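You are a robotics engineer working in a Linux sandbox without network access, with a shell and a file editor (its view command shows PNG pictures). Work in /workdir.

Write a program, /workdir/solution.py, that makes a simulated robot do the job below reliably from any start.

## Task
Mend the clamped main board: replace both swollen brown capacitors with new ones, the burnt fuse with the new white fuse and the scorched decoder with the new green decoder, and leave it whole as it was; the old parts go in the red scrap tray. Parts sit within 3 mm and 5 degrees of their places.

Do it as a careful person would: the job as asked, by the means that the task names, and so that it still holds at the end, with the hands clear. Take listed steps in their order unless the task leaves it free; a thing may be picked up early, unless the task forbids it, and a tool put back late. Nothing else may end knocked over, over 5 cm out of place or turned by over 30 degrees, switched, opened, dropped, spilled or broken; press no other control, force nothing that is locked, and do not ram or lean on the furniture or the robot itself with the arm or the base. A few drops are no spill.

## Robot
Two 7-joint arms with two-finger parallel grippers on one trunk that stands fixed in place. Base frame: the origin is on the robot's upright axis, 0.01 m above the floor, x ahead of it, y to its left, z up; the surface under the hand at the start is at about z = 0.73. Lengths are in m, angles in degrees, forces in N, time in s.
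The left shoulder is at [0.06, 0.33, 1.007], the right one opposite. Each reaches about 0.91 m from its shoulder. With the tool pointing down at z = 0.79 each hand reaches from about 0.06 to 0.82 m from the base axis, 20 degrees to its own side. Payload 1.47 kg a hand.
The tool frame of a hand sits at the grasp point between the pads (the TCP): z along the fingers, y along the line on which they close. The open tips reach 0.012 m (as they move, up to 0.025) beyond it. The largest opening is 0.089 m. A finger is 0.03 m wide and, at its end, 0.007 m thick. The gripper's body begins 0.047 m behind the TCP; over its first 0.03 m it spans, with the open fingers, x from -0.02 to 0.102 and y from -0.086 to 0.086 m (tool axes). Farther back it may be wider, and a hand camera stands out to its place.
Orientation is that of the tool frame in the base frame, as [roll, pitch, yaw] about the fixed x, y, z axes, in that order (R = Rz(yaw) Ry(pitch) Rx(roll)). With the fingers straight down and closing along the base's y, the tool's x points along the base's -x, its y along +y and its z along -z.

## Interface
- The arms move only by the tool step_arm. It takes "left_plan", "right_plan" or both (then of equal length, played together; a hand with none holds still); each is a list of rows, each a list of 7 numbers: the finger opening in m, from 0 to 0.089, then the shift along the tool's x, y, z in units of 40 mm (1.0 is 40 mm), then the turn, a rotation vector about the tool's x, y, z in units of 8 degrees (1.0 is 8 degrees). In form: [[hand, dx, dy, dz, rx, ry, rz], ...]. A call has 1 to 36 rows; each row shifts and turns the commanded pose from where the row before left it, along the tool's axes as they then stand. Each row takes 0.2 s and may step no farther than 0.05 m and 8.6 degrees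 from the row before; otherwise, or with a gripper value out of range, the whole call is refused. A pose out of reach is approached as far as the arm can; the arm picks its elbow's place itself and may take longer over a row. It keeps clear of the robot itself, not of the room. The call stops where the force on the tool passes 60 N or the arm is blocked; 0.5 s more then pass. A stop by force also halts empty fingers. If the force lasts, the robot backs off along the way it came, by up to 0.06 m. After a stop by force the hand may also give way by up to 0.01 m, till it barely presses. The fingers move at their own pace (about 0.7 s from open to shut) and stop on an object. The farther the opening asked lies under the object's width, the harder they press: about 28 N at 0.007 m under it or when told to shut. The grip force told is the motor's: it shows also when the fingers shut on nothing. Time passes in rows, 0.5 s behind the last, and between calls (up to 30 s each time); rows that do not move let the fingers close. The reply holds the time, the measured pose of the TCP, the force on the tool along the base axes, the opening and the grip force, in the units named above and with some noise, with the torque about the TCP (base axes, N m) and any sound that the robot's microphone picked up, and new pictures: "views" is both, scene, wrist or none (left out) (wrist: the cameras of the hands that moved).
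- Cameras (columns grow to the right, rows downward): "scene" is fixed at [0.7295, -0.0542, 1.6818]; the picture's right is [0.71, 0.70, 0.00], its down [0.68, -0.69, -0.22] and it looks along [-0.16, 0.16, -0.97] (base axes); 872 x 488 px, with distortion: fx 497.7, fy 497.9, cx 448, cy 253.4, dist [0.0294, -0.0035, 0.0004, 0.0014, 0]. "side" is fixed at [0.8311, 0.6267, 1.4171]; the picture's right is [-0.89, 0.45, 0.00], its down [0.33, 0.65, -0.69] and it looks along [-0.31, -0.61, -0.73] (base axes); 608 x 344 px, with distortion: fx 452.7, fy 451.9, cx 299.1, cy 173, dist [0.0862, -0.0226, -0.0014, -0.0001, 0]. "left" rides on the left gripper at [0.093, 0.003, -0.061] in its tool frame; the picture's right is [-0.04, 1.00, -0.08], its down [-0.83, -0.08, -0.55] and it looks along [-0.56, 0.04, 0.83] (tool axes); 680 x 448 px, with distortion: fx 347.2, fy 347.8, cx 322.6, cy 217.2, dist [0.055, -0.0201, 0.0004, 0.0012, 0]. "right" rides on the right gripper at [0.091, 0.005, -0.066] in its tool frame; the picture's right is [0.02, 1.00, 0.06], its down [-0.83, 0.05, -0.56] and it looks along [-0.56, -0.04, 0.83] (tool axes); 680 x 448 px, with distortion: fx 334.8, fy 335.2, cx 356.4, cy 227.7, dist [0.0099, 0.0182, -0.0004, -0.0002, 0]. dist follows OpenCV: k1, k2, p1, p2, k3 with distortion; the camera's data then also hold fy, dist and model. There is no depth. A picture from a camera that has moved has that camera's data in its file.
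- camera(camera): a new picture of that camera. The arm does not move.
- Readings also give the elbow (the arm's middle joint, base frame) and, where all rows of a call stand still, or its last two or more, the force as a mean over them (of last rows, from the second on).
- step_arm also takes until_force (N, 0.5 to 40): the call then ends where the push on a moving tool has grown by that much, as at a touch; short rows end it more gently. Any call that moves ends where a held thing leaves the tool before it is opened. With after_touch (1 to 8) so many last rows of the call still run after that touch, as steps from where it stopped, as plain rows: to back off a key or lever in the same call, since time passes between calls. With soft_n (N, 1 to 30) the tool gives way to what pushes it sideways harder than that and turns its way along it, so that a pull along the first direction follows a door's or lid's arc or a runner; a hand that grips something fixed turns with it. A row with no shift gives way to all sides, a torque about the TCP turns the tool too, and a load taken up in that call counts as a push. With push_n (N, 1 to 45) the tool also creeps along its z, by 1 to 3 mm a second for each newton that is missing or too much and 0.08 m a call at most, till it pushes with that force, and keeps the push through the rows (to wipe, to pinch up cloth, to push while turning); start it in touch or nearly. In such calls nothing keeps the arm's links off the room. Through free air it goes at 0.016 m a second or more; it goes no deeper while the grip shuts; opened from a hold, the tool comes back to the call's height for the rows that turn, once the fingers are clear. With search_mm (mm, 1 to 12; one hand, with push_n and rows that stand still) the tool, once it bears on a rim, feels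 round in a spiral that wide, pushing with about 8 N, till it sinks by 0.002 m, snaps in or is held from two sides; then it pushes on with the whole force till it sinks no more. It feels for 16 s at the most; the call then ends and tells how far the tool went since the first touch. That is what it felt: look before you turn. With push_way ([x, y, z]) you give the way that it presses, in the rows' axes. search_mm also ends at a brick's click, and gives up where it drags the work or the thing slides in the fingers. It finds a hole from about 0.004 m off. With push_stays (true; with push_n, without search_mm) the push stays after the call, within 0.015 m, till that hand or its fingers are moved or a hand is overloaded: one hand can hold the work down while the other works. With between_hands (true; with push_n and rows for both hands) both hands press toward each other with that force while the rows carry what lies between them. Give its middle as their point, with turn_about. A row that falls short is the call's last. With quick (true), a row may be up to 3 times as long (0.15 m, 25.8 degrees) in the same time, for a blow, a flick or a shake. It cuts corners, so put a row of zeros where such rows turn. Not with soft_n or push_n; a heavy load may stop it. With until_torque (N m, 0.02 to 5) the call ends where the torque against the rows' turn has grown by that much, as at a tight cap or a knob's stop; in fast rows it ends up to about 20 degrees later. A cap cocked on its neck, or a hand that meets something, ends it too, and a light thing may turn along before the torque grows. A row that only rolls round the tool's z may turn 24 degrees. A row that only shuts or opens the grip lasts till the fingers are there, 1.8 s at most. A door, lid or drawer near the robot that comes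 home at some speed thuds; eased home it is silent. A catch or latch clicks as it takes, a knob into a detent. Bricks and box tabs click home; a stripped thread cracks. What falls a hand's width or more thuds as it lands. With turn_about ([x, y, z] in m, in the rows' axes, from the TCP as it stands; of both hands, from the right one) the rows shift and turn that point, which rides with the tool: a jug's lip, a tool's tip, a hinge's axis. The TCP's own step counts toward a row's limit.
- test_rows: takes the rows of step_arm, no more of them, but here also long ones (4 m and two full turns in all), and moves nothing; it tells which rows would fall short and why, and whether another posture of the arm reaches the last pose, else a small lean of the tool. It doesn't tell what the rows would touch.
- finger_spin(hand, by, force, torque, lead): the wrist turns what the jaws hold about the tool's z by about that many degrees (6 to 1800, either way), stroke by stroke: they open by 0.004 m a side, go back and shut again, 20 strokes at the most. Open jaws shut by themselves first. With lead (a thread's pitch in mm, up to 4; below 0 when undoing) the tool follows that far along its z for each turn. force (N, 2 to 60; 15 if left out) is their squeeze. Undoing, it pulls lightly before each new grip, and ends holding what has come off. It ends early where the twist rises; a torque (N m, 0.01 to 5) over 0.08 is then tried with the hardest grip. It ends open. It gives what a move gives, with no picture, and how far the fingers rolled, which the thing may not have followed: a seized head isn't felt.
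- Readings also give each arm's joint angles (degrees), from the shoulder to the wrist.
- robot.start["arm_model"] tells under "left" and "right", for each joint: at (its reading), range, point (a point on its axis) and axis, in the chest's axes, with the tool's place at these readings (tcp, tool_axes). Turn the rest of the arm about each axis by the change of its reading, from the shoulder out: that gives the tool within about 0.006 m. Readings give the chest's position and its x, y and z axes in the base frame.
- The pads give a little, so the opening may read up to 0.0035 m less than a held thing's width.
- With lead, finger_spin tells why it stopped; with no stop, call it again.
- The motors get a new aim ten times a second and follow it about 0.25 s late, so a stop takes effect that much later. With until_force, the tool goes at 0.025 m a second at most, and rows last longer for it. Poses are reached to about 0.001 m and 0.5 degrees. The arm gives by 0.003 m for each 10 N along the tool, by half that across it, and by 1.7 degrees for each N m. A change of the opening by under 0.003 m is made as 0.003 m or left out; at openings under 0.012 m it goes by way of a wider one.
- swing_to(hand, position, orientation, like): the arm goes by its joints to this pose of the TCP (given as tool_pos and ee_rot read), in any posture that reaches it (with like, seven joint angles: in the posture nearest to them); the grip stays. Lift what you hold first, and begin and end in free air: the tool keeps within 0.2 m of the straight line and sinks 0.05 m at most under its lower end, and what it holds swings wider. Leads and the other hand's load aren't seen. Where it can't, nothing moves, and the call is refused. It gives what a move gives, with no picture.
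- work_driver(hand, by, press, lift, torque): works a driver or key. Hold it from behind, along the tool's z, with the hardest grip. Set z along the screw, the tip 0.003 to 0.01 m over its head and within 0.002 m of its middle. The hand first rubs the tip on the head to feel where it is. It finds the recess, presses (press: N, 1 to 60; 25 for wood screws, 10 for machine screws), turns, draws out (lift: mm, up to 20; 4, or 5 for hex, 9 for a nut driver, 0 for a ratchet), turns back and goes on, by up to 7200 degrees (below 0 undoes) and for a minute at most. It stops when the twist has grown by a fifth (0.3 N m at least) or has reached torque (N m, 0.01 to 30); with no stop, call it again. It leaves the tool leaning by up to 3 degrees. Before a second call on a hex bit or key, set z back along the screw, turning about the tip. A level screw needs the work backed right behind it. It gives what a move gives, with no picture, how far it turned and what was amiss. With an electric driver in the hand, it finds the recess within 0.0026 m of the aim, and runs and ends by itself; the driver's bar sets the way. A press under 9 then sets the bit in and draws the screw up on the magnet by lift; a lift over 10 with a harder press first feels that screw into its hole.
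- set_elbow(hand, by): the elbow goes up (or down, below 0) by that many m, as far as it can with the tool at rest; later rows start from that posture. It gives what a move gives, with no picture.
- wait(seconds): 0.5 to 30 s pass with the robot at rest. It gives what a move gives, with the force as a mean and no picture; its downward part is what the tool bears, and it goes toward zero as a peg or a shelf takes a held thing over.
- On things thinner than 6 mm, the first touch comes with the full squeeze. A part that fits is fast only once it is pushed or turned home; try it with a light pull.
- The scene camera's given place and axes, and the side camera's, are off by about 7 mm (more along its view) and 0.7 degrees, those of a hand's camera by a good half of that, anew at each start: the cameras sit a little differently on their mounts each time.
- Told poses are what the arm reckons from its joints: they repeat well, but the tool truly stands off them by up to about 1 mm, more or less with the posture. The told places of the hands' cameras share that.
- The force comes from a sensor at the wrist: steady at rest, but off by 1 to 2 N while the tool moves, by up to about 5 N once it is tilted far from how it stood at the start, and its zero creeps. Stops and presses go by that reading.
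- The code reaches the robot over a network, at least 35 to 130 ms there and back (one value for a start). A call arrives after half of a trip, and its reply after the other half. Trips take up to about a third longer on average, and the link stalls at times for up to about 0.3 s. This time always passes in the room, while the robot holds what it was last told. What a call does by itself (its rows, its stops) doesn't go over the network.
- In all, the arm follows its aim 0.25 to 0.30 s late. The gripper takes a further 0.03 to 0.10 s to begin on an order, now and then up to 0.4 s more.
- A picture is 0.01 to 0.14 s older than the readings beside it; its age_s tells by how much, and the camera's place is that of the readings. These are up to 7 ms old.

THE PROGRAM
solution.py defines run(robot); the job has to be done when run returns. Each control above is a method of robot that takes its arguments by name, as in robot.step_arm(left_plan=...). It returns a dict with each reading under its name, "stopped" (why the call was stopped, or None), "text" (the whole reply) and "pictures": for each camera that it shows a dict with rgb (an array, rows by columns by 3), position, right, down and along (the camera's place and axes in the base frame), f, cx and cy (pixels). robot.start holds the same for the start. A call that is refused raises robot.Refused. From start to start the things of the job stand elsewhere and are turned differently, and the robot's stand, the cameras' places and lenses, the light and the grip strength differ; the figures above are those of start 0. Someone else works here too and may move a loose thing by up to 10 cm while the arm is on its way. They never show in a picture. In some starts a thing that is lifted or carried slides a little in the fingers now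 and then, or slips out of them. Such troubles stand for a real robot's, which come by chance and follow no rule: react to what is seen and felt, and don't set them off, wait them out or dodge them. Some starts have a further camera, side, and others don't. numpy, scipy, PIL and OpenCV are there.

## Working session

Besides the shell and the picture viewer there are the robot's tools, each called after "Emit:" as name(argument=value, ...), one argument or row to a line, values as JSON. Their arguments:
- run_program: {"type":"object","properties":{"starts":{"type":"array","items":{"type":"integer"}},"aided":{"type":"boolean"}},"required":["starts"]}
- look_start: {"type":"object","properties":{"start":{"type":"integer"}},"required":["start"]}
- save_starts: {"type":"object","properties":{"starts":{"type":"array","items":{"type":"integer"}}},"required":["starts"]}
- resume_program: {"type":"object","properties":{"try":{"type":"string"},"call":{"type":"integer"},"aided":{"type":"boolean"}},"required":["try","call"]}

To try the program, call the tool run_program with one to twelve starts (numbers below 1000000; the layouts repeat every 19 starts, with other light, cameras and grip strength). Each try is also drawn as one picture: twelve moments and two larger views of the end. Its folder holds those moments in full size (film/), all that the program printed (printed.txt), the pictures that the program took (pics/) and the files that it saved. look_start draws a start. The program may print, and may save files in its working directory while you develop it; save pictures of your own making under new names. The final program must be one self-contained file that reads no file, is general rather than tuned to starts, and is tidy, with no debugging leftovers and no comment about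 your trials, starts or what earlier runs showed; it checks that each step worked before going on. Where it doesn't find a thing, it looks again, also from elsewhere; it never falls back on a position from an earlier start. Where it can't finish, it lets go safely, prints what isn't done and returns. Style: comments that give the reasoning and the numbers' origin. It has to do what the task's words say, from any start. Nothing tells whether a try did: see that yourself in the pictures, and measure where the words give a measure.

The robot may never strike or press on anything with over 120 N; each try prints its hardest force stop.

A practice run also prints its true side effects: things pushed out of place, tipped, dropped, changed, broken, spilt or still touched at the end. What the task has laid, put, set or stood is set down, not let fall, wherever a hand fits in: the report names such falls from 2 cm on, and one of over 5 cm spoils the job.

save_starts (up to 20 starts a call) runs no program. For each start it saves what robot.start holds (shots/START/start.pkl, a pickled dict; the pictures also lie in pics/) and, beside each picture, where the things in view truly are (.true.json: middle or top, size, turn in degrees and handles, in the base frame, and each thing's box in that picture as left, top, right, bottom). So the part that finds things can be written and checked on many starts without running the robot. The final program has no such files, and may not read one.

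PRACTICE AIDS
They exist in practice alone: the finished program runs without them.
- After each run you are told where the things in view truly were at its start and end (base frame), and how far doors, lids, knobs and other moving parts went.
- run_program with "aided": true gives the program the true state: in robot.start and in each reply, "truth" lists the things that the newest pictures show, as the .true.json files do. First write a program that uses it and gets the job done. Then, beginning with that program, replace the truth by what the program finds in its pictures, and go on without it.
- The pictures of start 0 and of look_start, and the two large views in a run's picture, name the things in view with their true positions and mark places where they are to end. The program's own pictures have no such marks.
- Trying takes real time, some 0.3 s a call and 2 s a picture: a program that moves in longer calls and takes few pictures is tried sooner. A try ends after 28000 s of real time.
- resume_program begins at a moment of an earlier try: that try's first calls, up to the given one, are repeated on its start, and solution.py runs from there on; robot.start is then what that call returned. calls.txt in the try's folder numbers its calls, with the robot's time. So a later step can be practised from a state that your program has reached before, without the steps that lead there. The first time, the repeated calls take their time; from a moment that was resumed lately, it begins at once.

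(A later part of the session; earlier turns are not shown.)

View /workdir/pics/m.png

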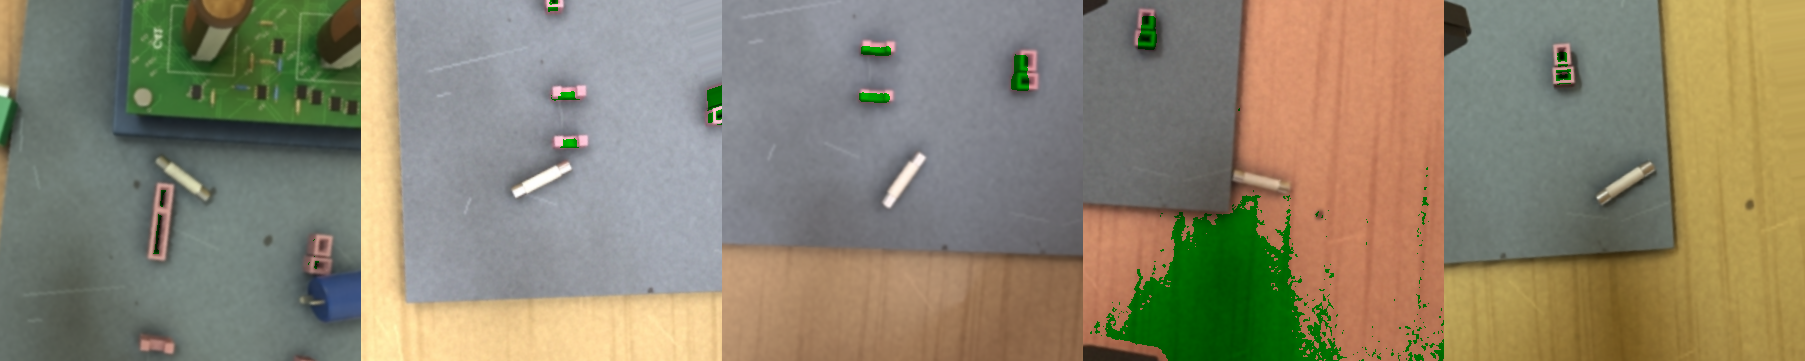

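```bash
cd /workdir; ls; ls src dev runs; wc -l src/* dev/*.py; cat src/a_geometry.py
```

```text
dev
dump.py
pics
runs
shots
solution.py
src
start0
dev:
G.npy
base.py
cal0L.npy
cal0R.npy
cal1.py
cal2.py
cal4L.npy
cal4R.npy
cal7L.npy
cal7R.npy
cal_0.pkl
cal_011_start20.pkl
cal_011_start25.pkl
cal_011_start30.pkl
cal_011_start31.pkl
cal_011_start36.pkl
cal_4.pkl
cal_7.pkl
e0.py
e1.py
e2.py
e3.py
e4.py
e5.py
e6.py
e7.py
e8.py
e9.py
fing.py
fing2.py
kin.py
log.py
mont.py
off.py
st.py
t1.py
t2.py
t3.py
t4.py
t4b.py
t5.py
t6.py
t7.py
vis.py
z.py
z2.py
z3.py

runs:
002_start0
003_start0
004_start0
005_start0
005_start4
005_start7
006_start4
007_start4
008_start4
009_start4
010_start4
011_start20
011_start25
011_start30
011_start31
011_start36

src:
a_geometry.py
b1_vision.py
b2_parts.py
c_arm.py
  153 src/a_geometry.py
  303 src/b1_vision.py
  106 src/b2_parts.py
  141 src/c_arm.py
   49 dev/base.py
   30 dev/cal1.py
   52 dev/cal2.py
   15 dev/e0.py
   22 dev/e1.py
   39 dev/e2.py
   54 dev/e3.py
   23 dev/e4.py
   47 dev/e5.py
   39 dev/e6.py
   73 dev/e7.py
   77 dev/e8.py
   34 dev/e9.py
   49 dev/fing.py
   26 dev/fing2.py
   25 dev/kin.py
   21 dev/log.py
   16 dev/mont.py
   24 dev/off.py
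   22 dev/st.py
   34 dev/t1.py
   20 dev/t2.py
   10 dev/t3.py
   22 dev/t4.py
   21 dev/t4b.py
   24 dev/t5.py
   29 dev/t6.py
   21 dev/t7.py
   31 dev/vis.py
   16 dev/z.py
   10 dev/z2.py
   24 dev/z3.py
 1702 total
import itertools
from functools import lru_cache

import cv2
import numpy as np
from scipy import ndimage
from scipy.optimize import least_squares
from scipy.spatial.transform import Rotation

MM = 0.001
X, Y, Z = np.eye(3)


class Failed(Exception):
    """A step did not work; the message says which."""


# ---------------------------------------------------------------- geometry
# A pose is a 4 x 4 matrix. Angles are in degrees.

def unit(v):
    v = np.asarray(v, float)
    return v / np.linalg.norm(v, axis=-1, keepdims=True)


def pose(rotation=np.eye(3), place=(0, 0, 0)):
    t = np.eye(4)
    t[:3, :3], t[:3, 3] = rotation[:3, :3], place
    return t


def shift(by):
    return pose(place=by)


def turn(axis, angle):
    """The rotation about a unit axis, by Rodrigues' formula."""
    x, y, z = axis
    cross = np.array([[0, -z, y], [z, 0, -x], [-y, x, 0]])
    a = np.radians(angle)
    return pose(np.eye(3) + np.sin(a) * cross + (1 - np.cos(a)) * cross @ cross)


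def nudge(six):
    """The pose for a shift in mm and a rotation vector in degrees."""
    return pose(Rotation.from_rotvec(six[3:6], degrees=True).as_matrix(), np.asarray(six[:3]) * MM)


def inverse(t):
    return pose(t[:3, :3].T, -t[:3, :3].T @ t[:3, 3])


def apply(t, points):
    return np.asarray(points, float) @ t[:3, :3].T + t[:3, 3]


def frame(z, y, place=(0, 0, 0)):
    """The pose with this z axis whose y axis is as near to y as it can be."""
    z = unit(z)
    x = unit(np.cross(y, z))
    return pose(np.column_stack([x, np.cross(z, x), z]), place)


def turn_between(a, b):
    """The rotation vector that takes pose a to pose b, in a's axes."""
    return Rotation.from_matrix(a[:3, :3].T @ b[:3, :3]).as_rotvec(degrees=True)


def blend(a, b, share):
    turned = a @ nudge(np.r_[0, 0, 0, turn_between(a, b) * share])
    return pose(turned, a[:3, 3] + (b[:3, 3] - a[:3, 3]) * share)


def heading(v):
    return np.degrees(np.arctan2(v[1], v[0]))


class Box:
    """A box from corner lo to corner hi in the frame t."""

    def __init__(self, t, lo, hi):
        lo, hi = np.minimum(lo, hi), np.maximum(lo, hi)
        self.t, self.half = t @ shift((lo + hi) / 2), (hi - lo) / 2

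    def distance(self, points):
        """From each point to the surface; below 0 inside."""
        out = np.abs((points - self.t[:3, 3]) @ self.t[:3, :3]) - self.half
        return np.linalg.norm(np.maximum(out, 0), axis=-1) + np.minimum(out.max(-1), 0)

    def between(self, eye, points):
        """Whether the box cuts the line of sight from the eye to each point."""
        start, way = (eye - self.t[:3, 3]) @ self.t[:3, :3], (points - eye) @ self.t[:3, :3] + 1e-12
        a, b = (-self.half - start) / way, (self.half - start) / way
        return np.maximum(np.minimum(a, b).max(-1), 0.1) < np.minimum(np.maximum(a, b).min(-1), 1)

    def corners(self):
        return apply(self.t, np.array(list(itertools.product((-1, 1), repeat=3))) * self.half)

    def surface(self, step):
        axes = [np.linspace(-1, 1, int(np.ceil(2 * h / step)) + 1) for h in self.half]
        grid = np.stack(np.meshgrid(*axes), -1).reshape(-1, 3)
        return apply(self.t, grid[np.abs(grid).max(1) == 1] * self.half)


def gap(points, boxes):
    return min((box.distance(points).min() for box in boxes), default=1.0)


# ---------------------------------------------------------------- the hand

OPEN = 0.089
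FINGER_HALF_WIDTH = 0.015


def tip(opening):
    """How far the finger tips stand beyond the TCP. The fingers swing on 54.8 mm links, which
    stand straight at 18 mm of opening; the ends of this arc are the data sheet's 12 and 25 mm."""
    return 0.0246 - 0.0548 + np.sqrt(0.0548 ** 2 - (opening / 2 - 0.009) ** 2)


def hand_boxes(t, opening):
    """The gripper's outline in mm: first both finger ends and both fingers, then what is behind."""
    inner, end = opening / 2 / MM, tip(opening) / MM
    boxes = []
    for wide, near, far, back, front in ((16, 0, 7, 10, 0), (16, 0, 13.5, 41, 10), (15, 3, 24, 72, 41),
                                         (8, 20, 38, 72, 50), (8, 35, 52, 90, 60)):
        boxes += [((-wide, s * (inner + near), end - back), (wide, s * (inner + far), end - front)) for s in (-1, 1)]
    boxes += [((-28, -55, -80), (28, 55, -47)), ((-40, -55, -170), (40, 55, -80)),      # body
              ((-62, -20, -123), (-30, 20, -80)), ((-55, -55, -300), (55, 55, -170)),   # plug, wrist
              ((68, -22, -104), (112, 22, -56)), ((30, -6, -130), (80, 6, -85))]        # camera, bracket
    return [Box(t, np.array(lo) * MM, np.array(hi) * MM) for lo, hi in boxes]


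@lru_cache(None)
def hand_skin(opening):
    boxes = hand_boxes(pose(), opening)
    return np.vstack([box.surface(0.005 if i < 4 else 0.014) for i, box in enumerate(boxes)])


def hand_gap(t, opening, boxes):
    """The free space between a hand at pose t and the boxes."""
    return gap(apply(t, hand_skin(round(opening, 3))), boxes)


def pointing_down(yaw, tilt=0, roll=0):
    """Fingers down, the camera on the side that yaw names. Tilt swings the tips toward that side
    (the camera rises), roll swings them along the line on which they close."""
    return turn(Z, yaw) @ turn(X, 180) @ turn(Y, tilt) @ turn(X, roll)


def placed(attitude, tool_point, place):
    """The pose with this attitude that brings a point of the tool to a place."""
    return pose(attitude, place - attitude[:3, :3] @ tool_point)
```

```bash
cd /workdir; cat src/b1_vision.py
```

```text
# ---------------------------------------------------------------- pictures

class View:
    """A picture with its camera. `hands` are the boxes of the hands, which may hide things in it."""

    def __init__(self, picture, hands=(), correction=np.zeros(6), gains=1):
        self.rgb = cv2.GaussianBlur(np.float32(picture["rgb"] * np.float32(gains)), (0, 0), 0.6)
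        self.lens = np.array([[picture["f"], 0, picture["cx"]], [0, picture.get("fy", picture["f"]), picture["cy"]],
                              [0, 0, 1]])
        self.dist = np.array(picture.get("dist", np.zeros(5)), float)
        self.told = frame(picture["along"], picture["down"], picture["position"])
        self.t = self.told @ nudge(correction)
        self.hands = hands

    def project(self, points):
        local = (points - self.t[:3, 3]) @ self.t[:3, :3]
        x, y = np.moveaxis(local[..., :2] / np.maximum(local[..., 2:], MM), -1, 0)
        k1, k2, p1, p2, k3 = self.dist
        r2 = np.minimum(x * x + y * y, 2)      # past the picture's corners the polynomial would fold back
        gain = 1 + r2 * (k1 + r2 * (k2 + r2 * k3)) + 2 * np.clip(p1 * y + p2 * x, -0.1, 0.1)
        return np.stack([x * gain + p2 * r2, y * gain + p1 * r2], -1) * np.diag(self.lens)[:2] + self.lens[:2, 2]

    def colours(self, pixels):
        pixels = np.float32(pixels)
        flat = pixels.reshape(len(pixels), -1, 2)
        found = cv2.remap(self.rgb, flat, None, cv2.INTER_LINEAR, borderMode=cv2.BORDER_REPLICATE)
        return found.reshape(*pixels.shape[:-1], 3)

    def sees(self, points, boxes=()):
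        """Which points lie in the picture, with no hand and none of the boxes in front of them."""
        pixels = self.project(points)
        seen = np.all((pixels > 3) & (pixels < np.array(self.rgb.shape[1::-1]) - 4), -1)
        for box in (*self.hands, *boxes):
            seen[seen] = ~box.between(self.t[:3, 3], points[seen])
        return seen

    def ground(self, points, boxes=()):
        """The colours on a grid that lies behind the hands and boxes, and which points are in sight."""
        free = np.ones(self.rgb.shape[:2], np.uint8)
        for box in (*self.hands, *boxes):
            if apply(inverse(self.t), box.corners())[:, 2].min() > 0.01:
                cv2.fillConvexPoly(free, cv2.convexHull(np.int32(self.project(box.corners()))), 0)
        pixels = np.float32(self.project(points))
        return self.colours(pixels), cv2.remap(free, pixels, None, cv2.INTER_NEAREST) > 0


def grid(t, half_x, half_y, step):
    """Points on the xy plane of a pose: x grows with the column, y with the row."""
    x, y = np.meshgrid(*(np.arange(-round(half / step), round(half / step) + 1) * step for half in (half_x, half_y)))
    return apply(t, np.stack([x, y, 0 * x], -1))


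# A tone maps colours to a number that is high on one kind of thing. Hues are taken as shares of the
# brightness, so shade hardly changes them; the 30 counts added calm the grain in dark places.

def ramp(value, low, high):
    return np.clip((value - low) / (high - low), 0, 1)


def excess(rgb, channel):
    """By how much one colour outweighs both others."""
    return (rgb[..., channel] - np.maximum(rgb[..., channel - 1], rgb[..., channel - 2])) / (rgb.sum(-1) + 30)


def green(rgb):
    return ramp(excess(rgb, 1), -0.03, 0.17)     # the slate mat has about 0, board and decoder 0.2


def blue(rgb):
    return ramp(excess(rgb, 2), 0.02, 0.2)       # the mat has up to 0.05, a capacitor 0.15 to 0.35


def red(rgb):
    """Red and pink, but not the orange of a wooden table, whose green lies midway."""
    r, g, b = np.moveaxis(rgb, -1, 0)
    return ramp((r - g - np.maximum(g - b, 0)) / (r + g + b + 30), 0, 0.3)


def cool(rgb):
    """The slate mat against the wooden table."""
    return ramp((rgb[..., 2] - rgb[..., 0]) / (rgb.sum(-1) + 30), -0.14, -0.03)


def white(rgb):
    return np.log(rgb.min(-1) + 15)


def dark(rgb):
    return -np.log(rgb.mean(-1) + 20)


def strip_mean(image, angle, length, width, along=0, across=0):
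    """At each pixel, the mean over a turned rectangle that lies so far along and across from it."""
    size = int(np.hypot(length / 2 + abs(along), width / 2 + abs(across))) + 1
    x, y = np.moveaxis(grid(turn(Z, -angle), size, size, 1)[..., :2], -1, 0)
    kernel = ramp(length / 2 - abs(x - along), -0.5, 0.5) * ramp(width / 2 - abs(y - across), -0.5, 0.5)
    return cv2.filter2D(np.float32(image), -1, np.float32(kernel / kernel.sum()))


def patch_score(image, angle, length, width):
    """How much a rectangle stands out from a rim around it that is a third of its width wide."""
    inside = strip_mean(image, angle, length, width)
    outer = length + width / 1.5, width + width / 1.5
    share = length * width / np.prod(outer)
    return inside - 0.8 * (strip_mean(image, angle, *outer) - share * inside) / (1 - share)


def ridge_score(image, angle, length, width):
    """How much both halves of a thin bar stand out from each of its sides and ends. A mere step in
    brightness or a longer line gets nothing."""
    halves = [strip_mean(image, angle, length / 2, width * 0.8, along=s * length / 4) for s in (-1, 1)]
    around = [strip_mean(image, angle, length, width, across=s * 1.3 * width) for s in (-1, 1)]
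    around += [strip_mean(image, angle, 1.5 * width, width, along=s * (length / 2 + 1.3 * width)) for s in (-1, 1)]
    return (np.minimum(*halves) + np.mean(halves, 0)) / 2 - np.max(around, 0)


def best_rectangles(image, points, size, scorer=patch_score, allowed=True, count=1, angles=range(0, 180, 10)):
    """The best places and headings for a rectangle in a level map, as (score, pose)."""
    step = np.linalg.norm(points[0, 1] - points[0, 0])
    scores = np.array([scorer(image, angle, *np.divide(size, step)) for angle in angles])
    best, found = scores.max(0) * allowed, []
    for _ in range(count):
        row, column = np.unravel_index(best.argmax(), best.shape)
        found.append((best[row, column], pose(turn(Z, angles[scores[:, row, column].argmax()]), points[row, column])))
        best[np.linalg.norm(points - points[row, column], axis=-1) < 0.7 * size[0]] = -1
    return found


# ---------------------------------------------------------------- fitting outlines

def block(lo, hi):
    """The corners of a box given in mm."""
    return Box(pose(), np.multiply(lo, MM), np.multiply(hi, MM)).corners()


def drum(radius, bottom, top):
    """Points on both rims of an upright cylinder given in mm."""
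    angles = np.radians(np.arange(0, 360, 10))
    return np.array([[radius * np.cos(a), radius * np.sin(a), z] for z in (bottom, top) for a in angles]) * MM


def scaled(t, k):
    return t @ np.diag([k, k, k, 1])


class Outline:
    """The outline of a convex solid in one view; place(x) is its pose for the unknowns x. An edge is
    where the tone falls. To the share `any_step`, any change of colour counts instead: that is
    sharper than a hue, and also serves for metal, which may be brighter or darker than its ground."""

    def __init__(self, view, solid, tone, place, any_step=0.0, behind=()):
        self.view, self.solid, self.tone, self.place = view, solid, tone, place
        self.any_step, self.behind = any_step, behind

    def pixels(self, x, points):
        return self.view.project(apply(self.place(x), points))

    def edges(self, x):
        """Points in sight on the outline, and beside each a point a little farther round it."""
        corners = self.pixels(x, self.solid)
        ring = cv2.convexHull(np.float32(corners), returnPoints=False)[:, 0]
        ring = np.r_[ring, ring[0]]
        run = np.r_[0, np.cumsum(np.linalg.norm(np.diff(self.solid[ring], axis=0), axis=1))]
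        at = (np.arange(90) + 0.5) / 90 * run[-1]
        points, ahead = (np.column_stack([np.interp(at + lead, run, c) for c in self.solid[ring].T])
                         for lead in (0, 0.05 * MM))
        seen = self.view.sees(apply(self.place(x), points), self.behind)
        return points[seen], ahead[seen]

    def trace(self, x, reach):
        """Search up to `reach` pixels across the outline for the steepest outward fall of the tone.
        Gives the function from the unknowns to the misses in pixels, and a weight for each."""
        points, ahead = self.edges(x)
        if not len(points):
            return lambda x: np.zeros(0), np.zeros(0)
        pixels = self.pixels(x, points)
        along = unit(self.pixels(x, ahead) - pixels)
        out = along[:, ::-1] * [1, -1]
        steps = np.arange(-reach - 4, reach + 4.1, 0.25)
        lines = pixels[:, None] + steps[:, None] * out[:, None]
        rgb = sum(self.view.colours(lines + side * along[:, None]) for side in (-1, 0, 1)) / 3
        sigma = 4 * max(0.9, reach / 8)
        tone, colour = (ndimage.gaussian_filter1d(values, sigma, 1, order=1) * 2.5 * sigma   # a sharp step's height
                        for values in (self.tone(rgb), rgb / (np.linalg.norm(rgb.mean(1), axis=1) + 25)[:, None, None]))
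        fall = self.any_step * np.linalg.norm(colour, axis=2) - (1 - self.any_step) * tone
        best = (fall * ramp(abs(steps), reach + 1, reach) * (1 - 0.3 * (steps / reach) ** 2)).argmax(1)
        rows = np.arange(len(best))
        found, weights = lines[rows, best], ramp(fall[rows, best], 0.04, 0.15)
        return lambda x: ((self.pixels(x, points) - found) * out).sum(1), weights


def fit(outlines, spread, reaches=(12, 6, 3, 2)):
    """The unknowns, each expected within its spread of 0, that lay the outlines on the pictures'
    edges. Also gives the support: the share of the outlines that then has an edge within 2 pixels,
    taken for the direction in which that is worst, so two matching long sides don't hide a slip."""
    spread = np.array(spread, float)
    x = np.zeros(len(spread))
    for reach in reaches:
        traces, weights = zip(*(outline.trace(x, reach) for outline in outlines))
        weights = np.concatenate(weights)
        miss, *nudged = (np.concatenate([trace(x + d) for trace in traces]) for d in (0, *np.diag(spread / 100)))
        slopes, step = (np.array(nudged) - miss) * 100, np.zeros(len(x))
        for tolerance in np.geomspace(2 * reach, max(reach / 4, 1.2), 6):       # stray edges count less and less
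            trust = weights / (1 + ((miss + step @ slopes) / tolerance) ** 2) ** 2 / max(1.5, reach / 2) ** 2
            step = -np.linalg.solve(slopes * trust @ slopes.T + np.eye(len(x)), slopes * trust @ miss + x / spread)
        x = x + step * spread
    good = (weights > 0) & (abs(miss + step @ slopes) < 2)
    borne_out, in_all = (slopes * share @ slopes.T + 4 * np.eye(len(x)) for share in (good, 1))
    return x, min(np.linalg.eigvals(np.linalg.solve(in_all, borne_out)).real.min(), good.sum() / 30)


class Finger(Outline):
    """The edges of a hand's own finger that stand against the background in its camera: the pad's
    tip, the pad's far edge, the back's near edge and the near corner. Figures are in mm."""

    def __init__(self, view, opening, side, place):
        super().__init__(view, None, dark, place)
        y, z = opening / 2 / MM + 0.2, tip(opening) / MM
        runs = (((-14.9, y, z - 32), (-14.9, y, z - 5), 12), ((-10, y, z - 0.45), (10, y, z - 0.45), 10),
                ((15.1, y + 3, z - 0.9), (15.1, y + 6, z - 0.9), 4), ((15.9, y + 6.8, z - 5), (15.9, y + 6.8, z - 14), 6))
        mirror = np.array([1, side, 1]) * MM
        self.points = np.vstack([np.linspace(a, b, n) for a, b, n in runs]) * mirror
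        self.ahead = self.points + 0.01 * side * np.vstack([[np.subtract(b, a)] * n for a, b, n in runs]) * mirror

    def edges(self, x):
        return self.points, self.ahead


# ---------------------------------------------------------------- printed surfaces

def detail(rgb, seen):
    """The fine detail of a map, with the same contrast in glare as in shade."""
    image = cv2.GaussianBlur(rgb.mean(-1), (0, 0), 0.8)
    seen = cv2.erode(np.float32(seen), np.ones((5, 5)))

    def around(values, sigma):
        return cv2.GaussianBlur(values * seen, (0, 0), sigma) / (cv2.GaussianBlur(seen, (0, 0), sigma) + 1e-3)

    fine = image - around(image, 3)
    return np.clip(fine / np.sqrt(around(fine ** 2, 8) + 4), -2.5, 2.5) * seen


class Print:
    """What is printed on a flat surface, as the first pictures showed it, to find it again by."""

    STEP = 0.4 * MM

    def __init__(self, sightings, half_x, half_y, behind=()):
        self.points = grid(pose(), half_x, half_y, self.STEP)
        images, seen = zip(*(self.map(view, apply(t, self.points), behind) for view, t in sightings))
        self.image = np.float32(np.sum(images, 0) / np.maximum(np.sum(seen, 0), 1))

    @staticmethod
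    def map(view, points, behind):
        rgb, seen = view.ground(points, behind)
        return detail(rgb, seen), seen

    def search(self, view, t, distance, angles, behind=()):
        """The pose, within a distance of t and turned by one of the angles, at which it matches best."""
        radius = np.linalg.norm(self.points[0, 0])
        points = grid(t, distance + radius, distance + radius, self.STEP)
        image = self.map(view, points, behind)[0]

        def match(image, angle, *_):
            turned = np.float32(grid(turn(Z, -angle), radius, radius, self.STEP) - self.points[0, 0]) / self.STEP
            return cv2.filter2D(image, -1, cv2.remap(self.image, turned[..., 0], turned[..., 1], cv2.INTER_LINEAR),
                                borderType=cv2.BORDER_CONSTANT)

        return t @ best_rectangles(image, grid(pose(), *[distance + radius] * 2, self.STEP), (1, 1), match,
                                   angles=angles)[0][1]


class Patches:
    """A print in one view, matched square by square; it is fitted like an Outline. Squares count
    less the farther they are from the focus, so that the fit is best there."""

    def __init__(self, view, printed, place, focus=(0, 0, 0), behind=()):
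        self.view, self.printed, self.place, self.focus, self.behind = view, printed, place, focus, behind

    def trace(self, x, reach):
        known, (half_x, half_y, _), step = self.printed.image, self.printed.points[-1, -1], Print.STEP
        half, margin = min(16, len(known) // 2 - 1), reach + 2
        image, seen = Print.map(self.view, grid(self.place(x), half_x + margin * step, half_y + margin * step, step),
                                self.behind)
        points, found, weights = [], [], []
        for row, column in itertools.product(*(range(half, n - half, min(20, n // 10 + 1)) for n in known.shape)):
            square = known[row - half:row + half + 1, column - half:column + half + 1]
            window = np.s_[row - half:row + half + 2 * margin + 1, column - half:column + half + 2 * margin + 1]
            if seen[window].mean() < 0.8 or square.std() < 0.4:
                continue
            likeness = cv2.matchTemplate(image[window], square, cv2.TM_CCOEFF_NORMED)
            _, best, _, (u, v) = cv2.minMaxLoc(likeness[1:-1, 1:-1])
            peak = [at + 1 - margin + (a - c) / (2 * (a + c - 2 * b) - 1e-6)          # the top of a parabola
                    for at, (a, b, c) in ((u, likeness[v + 1, u:u + 3]), (v, likeness[v:v + 3, u + 1]))]
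            point = self.printed.points[row, column]
            points.append(point)
            found.append(point + np.r_[np.clip(peak, -margin, margin), 0] * step)
            weights.append(2 * ramp(best, 0.45, 0.7) / (1 + (np.linalg.norm((point - self.focus)[:2]) / 0.04) ** 2))
        points = np.reshape(points, (-1, 3))
        pixels = self.view.project(apply(self.place(x), np.reshape(found, (-1, 3))))
        return lambda x: (self.view.project(apply(self.place(x), points)) - pixels).ravel(), np.repeat(weights, 2)
```

```bash
cd /workdir; cat src/b2_parts.py src/c_arm.py
```

```text
# ---------------------------------------------------------------- the parts
# All things of the job share one scale k, which is measured on the board. The sizes here are in mm
# at k = 1, read off close-up pictures. A part's frame lies at its body's middle and is parallel to
# the board's when the part is seated.

class Kind:
    """A kind of part. `lying` turns it onto its side, with its longest extent along x. Prongs are
    its pins or tabs as (x, size along x, size along y); they also key it to its socket."""

    PRONG_LENGTH = 5.6

    def __init__(self, name, size, tone=None, body=None, lying=pose(), prongs=()):
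        self.name, self.size, self.tone, self.lying, self.prongs = name, np.array(size) * MM, tone, lying, prongs
        self.body = block(np.divide(size, -2), np.divide(size, 2)) if body is None else body
        self.footprint = np.abs(lying[:3, :3] @ self.size)

    def box(self, t, k):
        return Box(t, -k * (self.size / 2 + bool(self.prongs) * self.PRONG_LENGTH * MM * Z), k * self.size / 2)


CAPACITOR = Kind("capacitor", (16, 16, 22), blue, drum(8, -11, 11), turn(Y, 90), ((-4, 1, 3), (4, 3, 1)))
DECODER = Kind("decoder", (30, 6, 16.8), green, None, turn(X, 90), ((-4.3, 13.6, 1.2), (9, 5.2, 1.2)))
FUSE = Kind("fuse", (24, 4.6, 4.6), white, apply(turn(Y, 90), drum(2.2, -12, 12)))
COVER = Kind("cover", (45.5, 31.8, 26.7))
FUSE_CERAMIC = apply(turn(Y, 90), drum(2.3, -7, 7))


def spot(view, kind, k, points, clear_of, count=1):
    """Likely poses of a part that lies on a level grid, as (score, pose); 1 is a clear find."""
    rgb, seen = view.ground(points, clear_of)
    if kind is FUSE:    # it is hardly brighter than a light table, but nothing else there is a short thin bar
        found = best_rectangles(white(rgb) - 0.7 * red(rgb), points, kind.footprint[:2] * k, ridge_score,
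                                ndimage.binary_erosion(seen, iterations=3), count)
        return [(score / 0.15, t) for score, t in found]
    likeness = ramp(kind.tone(rgb), 0.25, 0.55) * seen
    return [(score / 0.6, t @ kind.lying) for score, t in best_rectangles(likeness, points, kind.footprint[:2] * k,
                                                                          count=count)]


def outlines_of(kind, view, place, behind=()):
    if kind is FUSE:    # the ceramic is always white; the end caps mirror their surroundings
        return [Outline(view, FUSE_CERAMIC, white, place, 0.3, behind), Outline(view, kind.body, white, place, 1, behind)]
    return [Outline(view, kind.body, kind.tone, place, 0.8, behind)]


def measure_lying(kind, views, guess, k, spread=(4, 4, 3, 4, 4, 10)):
    """A lying part's pose and its support. A stripe or a neighbour may have misled the first guess,
    so if that fits badly, guesses beside it and turned from it are tried too."""
    fits = []
    for angle, aside in itertools.product((0, 25, -25, 90), (0, 3, -3)):
        start = shift(guess[:3, 3]) @ turn(Z, angle) @ pose(guess) @ shift(kind.lying[1, :3] * aside * MM)

        def place(x):
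            return shift(start[:3, 3]) @ nudge(x) @ pose(start)

        x, support = fit([o for view in views for o in outlines_of(kind, view, lambda x: scaled(place(x), k))],
                         spread, (8, 5, 3, 2, 2))
        fits.append((place(x), support))
        if support > 0.75:
            break
    return max(fits, key=lambda found: found[1])


def keying_evidence(kind, view, t, k):
    """How well a picture shows the prongs, and a capacitor's stripe and top, where pose t puts them."""
    eye, bottom, evidence = apply(inverse(t), view.t[:3, 3]), -kind.size[2] / 2 / MM, 0
    across = unit(np.cross(Z, eye))
    pixel = np.linalg.norm(eye) / view.lens[0, 0] / k / MM

    def colours(points, behind=()):
        points = apply(t, np.asarray(points) * k * MM)
        return view.colours(view.project(points)), view.sees(points, behind)

    body = [Box(t, -k * kind.size / 2, k * kind.size / 2)]
    for x, size_x, size_y in kind.prongs:       # each prong has two long edges
        half = (abs(across[0]) * size_x + abs(across[1]) * size_y) / 2
        line = np.linspace((x, 0, bottom - 1.5), (x, 0, bottom - 4.5), 6)
        for side in (-across, across):
            (inner, outer), seen = colours([line + side * max(half - 1.5 * pixel, 0),
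                                            line + side * (half + 1.5 * pixel)], body)
            contrast = seen.all(0) @ np.log((inner + 15) / (outer + 15)) / len(line)
            evidence += min(np.sqrt(np.mean(contrast ** 2)), 0.8)
    if kind is CAPACITOR:
        ring = drum(1, 0, 0)[:36] / MM
        rgb, seen = colours([ring * 8 + z * Z for z in range(-9, 10, 3)])
        seen &= ring @ unit(eye * [1, 1, 0]) > 0.35
        stripe = seen & (ring[:, 0] < -0.92)        # 45 degrees wide, on the -x side, and not blue
        evidence += ((1 - 2 * ramp(blue(rgb), 0.05, 0.3)) * stripe).sum() / 35
        end, end_seen = colours(ring * 4 + 11 * np.sign(eye[2]) * Z)
        if abs(eye[2]) > 0.25 * np.linalg.norm(eye) and seen.any() and end_seen.any():
            # In red light the metal top is brighter than the blue sleeve; the underside is not.
            metal = np.log((np.median(end[end_seen, 0]) + 15) / (np.percentile(rgb[seen, 0], 30) + 15))
            evidence += np.sign(eye[2]) * (ramp(metal, 0, 0.5) - 0.5)
    return evidence


def key_turn(kind, sightings, k, either_end):
    """The turn of a part within its own outline that the sightings (view, pose) bear out best."""
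    def best(turns):
        return max(turns, key=lambda turned: sum(keying_evidence(kind, view, t @ turned, k) for view, t in sightings))

    rough = best(turn(X, end) @ turn(Z, roll) for end in (0, 180)[:1 + either_end]
                 for roll in range(0, 360, 10 if kind is CAPACITOR else 180))
    return best(rough @ turn(Z, roll) for roll in range(-8, 9, 2)) if kind is CAPACITOR else rough


# ---------------------------------------------------------------- the arms

class Slipped(Failed):
    """What the hand held has left it."""


class Arm:
    """One arm: its kinematics, its readings and its plain moves."""

    def __init__(self, robot, name):
        self.robot, self.name = robot, name
        self.side = 1 if name == "left" else -1
        model = robot.start["arm_model"][name]
        chest = pose(np.array(robot.start["chest axes"]).T, robot.start["chest position"])
        self.zero, self.limits = np.array(model["at"]), np.array(model["range"])
        self.pivots, self.axes = apply(chest, model["point"]), unit(np.array(model["axis"]) @ chest[:3, :3].T)
        self.tool = chest @ pose(np.array(model["tool_axes"]).T, model["tcp"])
        self.shoulder = self.pivots[0]
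        self.holding = False
        self.read(robot.start)
        self.aim, self.grip = self.at, min(self.width, OPEN)    # what was last commanded

    def read(self, reply):
        rotation = Rotation.from_euler("xyz", reply[self.name + "_ee_rot"], degrees=True).as_matrix()
        self.at = pose(rotation, reply[self.name + "_tool_pos"])
        self.force = np.array(reply[self.name + "_force"])
        self.width = reply[self.name + "_grip_width"]
        self.joints = np.array(reply[self.name + "_joint angles"])
        self.heard = str(reply.get("heard") or "")

    def forward(self, joints):
        """The tool's pose, and each joint's pivot and axis, at these joint angles."""
        t, pivots, axes = pose(), [], []
        for pivot, axis, angle in zip(self.pivots, self.axes, joints - self.zero):
            pivots.append(t[:3, :3] @ pivot + t[:3, 3])
            axes.append(t[:3, :3] @ axis)
            step = turn(axis, angle)
            step[:3, 3] = pivot - step[:3, :3] @ pivot
            t = t @ step
        return t @ self.tool, np.array(pivots), np.array(axes)

    def solve(self, target, joints):
        """Joint angles for a pose by damped least squares, or None. Joint 3, which swivels the
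        elbow, keeps its angle. A radian weighs as much as 0.3 m, about the hand's length."""
        joints = np.array(joints, float)
        for _ in range(25):
            t, pivots, axes = self.forward(joints)
            miss = np.r_[target[:3, 3] - t[:3, 3], 0.3 * t[:3, :3] @ np.radians(turn_between(t, target))]
            if np.linalg.norm(miss) < MM:
                joints[6] = (joints[6] + 180) % 360 - 180
                return joints
            jacobian = np.vstack([np.cross(axes, t[:3, 3] - pivots).T, 0.3 * axes.T])
            jacobian[:, 2] = 0
            step = np.degrees(jacobian.T @ np.linalg.solve(jacobian @ jacobian.T + 1e-4 * np.eye(6), miss))
            joints += step * min(1, 30 / np.abs(step[:6]).max())
            joints[:6] = np.clip(joints[:6], *self.limits[:6].T)
        return None

    def at_ease(self, joints):
        """Whether short moves are possible all round: every joint 15 degrees off its limits and
        the elbow bent by 40 degrees (the arm is at full stretch at 23)."""
        return (joints is not None and joints[3] > 40
                and np.all((joints > self.limits[:, 0] + 15) & (joints < self.limits[:, 1] - 15)))

    def posture(self, target):
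        """An easy posture for a pose, with the elbow up or swivelled a little, or None."""
        wrist = apply(target @ inverse(self.tool), self.pivots[6] * 1.0) - 0.097 * target[:3, 2] - self.shoulder
        if np.linalg.norm(wrist) > 0.72:     # upper arm 0.298 + forearm 0.351 + wrist offset 0.076
            return None
        base = -self.side * heading(wrist)
        for swivel in (0, 30, -30):
            found = [self.solve(target, [base + self.side * -swivel, 30, self.side * swivel, 100, 0, bend, 0])
                     for bend in (50, -50)]
            found = [joints for joints in found if self.at_ease(joints) and abs(joints[4]) < 130]
            if found:
                return min(found, key=lambda joints: abs(joints[4]) + 0.3 * abs(joints[6]))
        return None

    def rows(self, targets, step):
        """Rows along straight lines through the targets, within the limits of a row."""
        rows, last = [], self.aim
        for target in targets:
            way, spin = target[:3, 3] - last[:3, 3], turn_between(last, target)
            count = int(max(1, np.ceil(np.linalg.norm(way) / step - 1e-6), np.ceil(np.linalg.norm(spin) / 8)))
            for i in range(count):
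                axes = blend(last, target, i / count)[:3, :3]
                rows.append([float(v) for v in (self.grip, *(way @ axes / count / 0.04), *(spin / count / 8))])
            last = target
        return rows

    def check_hold(self, reply):
        if self.holding and (self.width < 2 * MM or "left the tool" in (reply["stopped"] or "")):
            self.holding = False
            raise Slipped("a part slipped out of the %s hand" % self.name)

    def move(self, *targets, step=0.035, loaded=False, **options):
        """Go through the targets on straight lines. True if a touch (until_force) ended the move."""
        rows = self.rows(targets, step)
        for first in range(0, len(rows), 36):
            reply = self.robot.step_arm(**{self.name + "_plan": rows[first:first + 36]}, **options)
            if reply["stopped"]:
                break
        self.read(reply)
        yielding = "push_n" in options or "soft_n" in options
        off = np.linalg.norm(self.at[:3, 3] - targets[-1][:3, 3]) - MM * np.linalg.norm(self.force)
        short = not loaded and (off > 8 * MM or np.linalg.norm(turn_between(self.at, targets[-1])) > 6)
        self.aim = self.at if reply["stopped"] or yielding or short else targets[-1]
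        self.check_hold(reply)
        touched = "until_force" in options and "as much as was asked" in (reply["stopped"] or "")
        if not touched and not yielding and (reply["stopped"] or short):
            raise Failed("the %s arm did not get there (%s)" % (self.name, reply["stopped"] or "out of reach"))
        return touched

    def move_by(self, way, **options):
        return self.move(shift(way) @ self.aim, **options)

    def settle(self, target, within=0.25 * MM):
        """Go to a pose and work off the millimetre that a plain move may miss it by."""
        self.move(target, step=0.015)
        for _ in range(4):
            miss = target[:3, 3] - self.at[:3, 3]
            if np.linalg.norm(miss * [1, 1, 0.4]) < within:
                break
            self.move(blend(self.aim, target @ inverse(self.at) @ self.aim, 0.7))
        self.aim = target

        self.holding, self.grip = False, float(opening)
        self.move(self.aim)

    def swing(self, target, joints):
        angles = Rotation.from_matrix(target[:3, :3]).as_euler("xyz", degrees=True)
        reply = self.robot.swing_to(hand=self.name, position=target[:3, 3].tolist(), orientation=angles.tolist(),
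                                    like=joints.tolist())
        self.read(reply)
        self.aim = self.at if reply["stopped"] else target
        self.check_hold(reply)
        if reply["stopped"]:
            raise Failed("the %s arm was stopped (%s)" % (self.name, reply["stopped"]))
```

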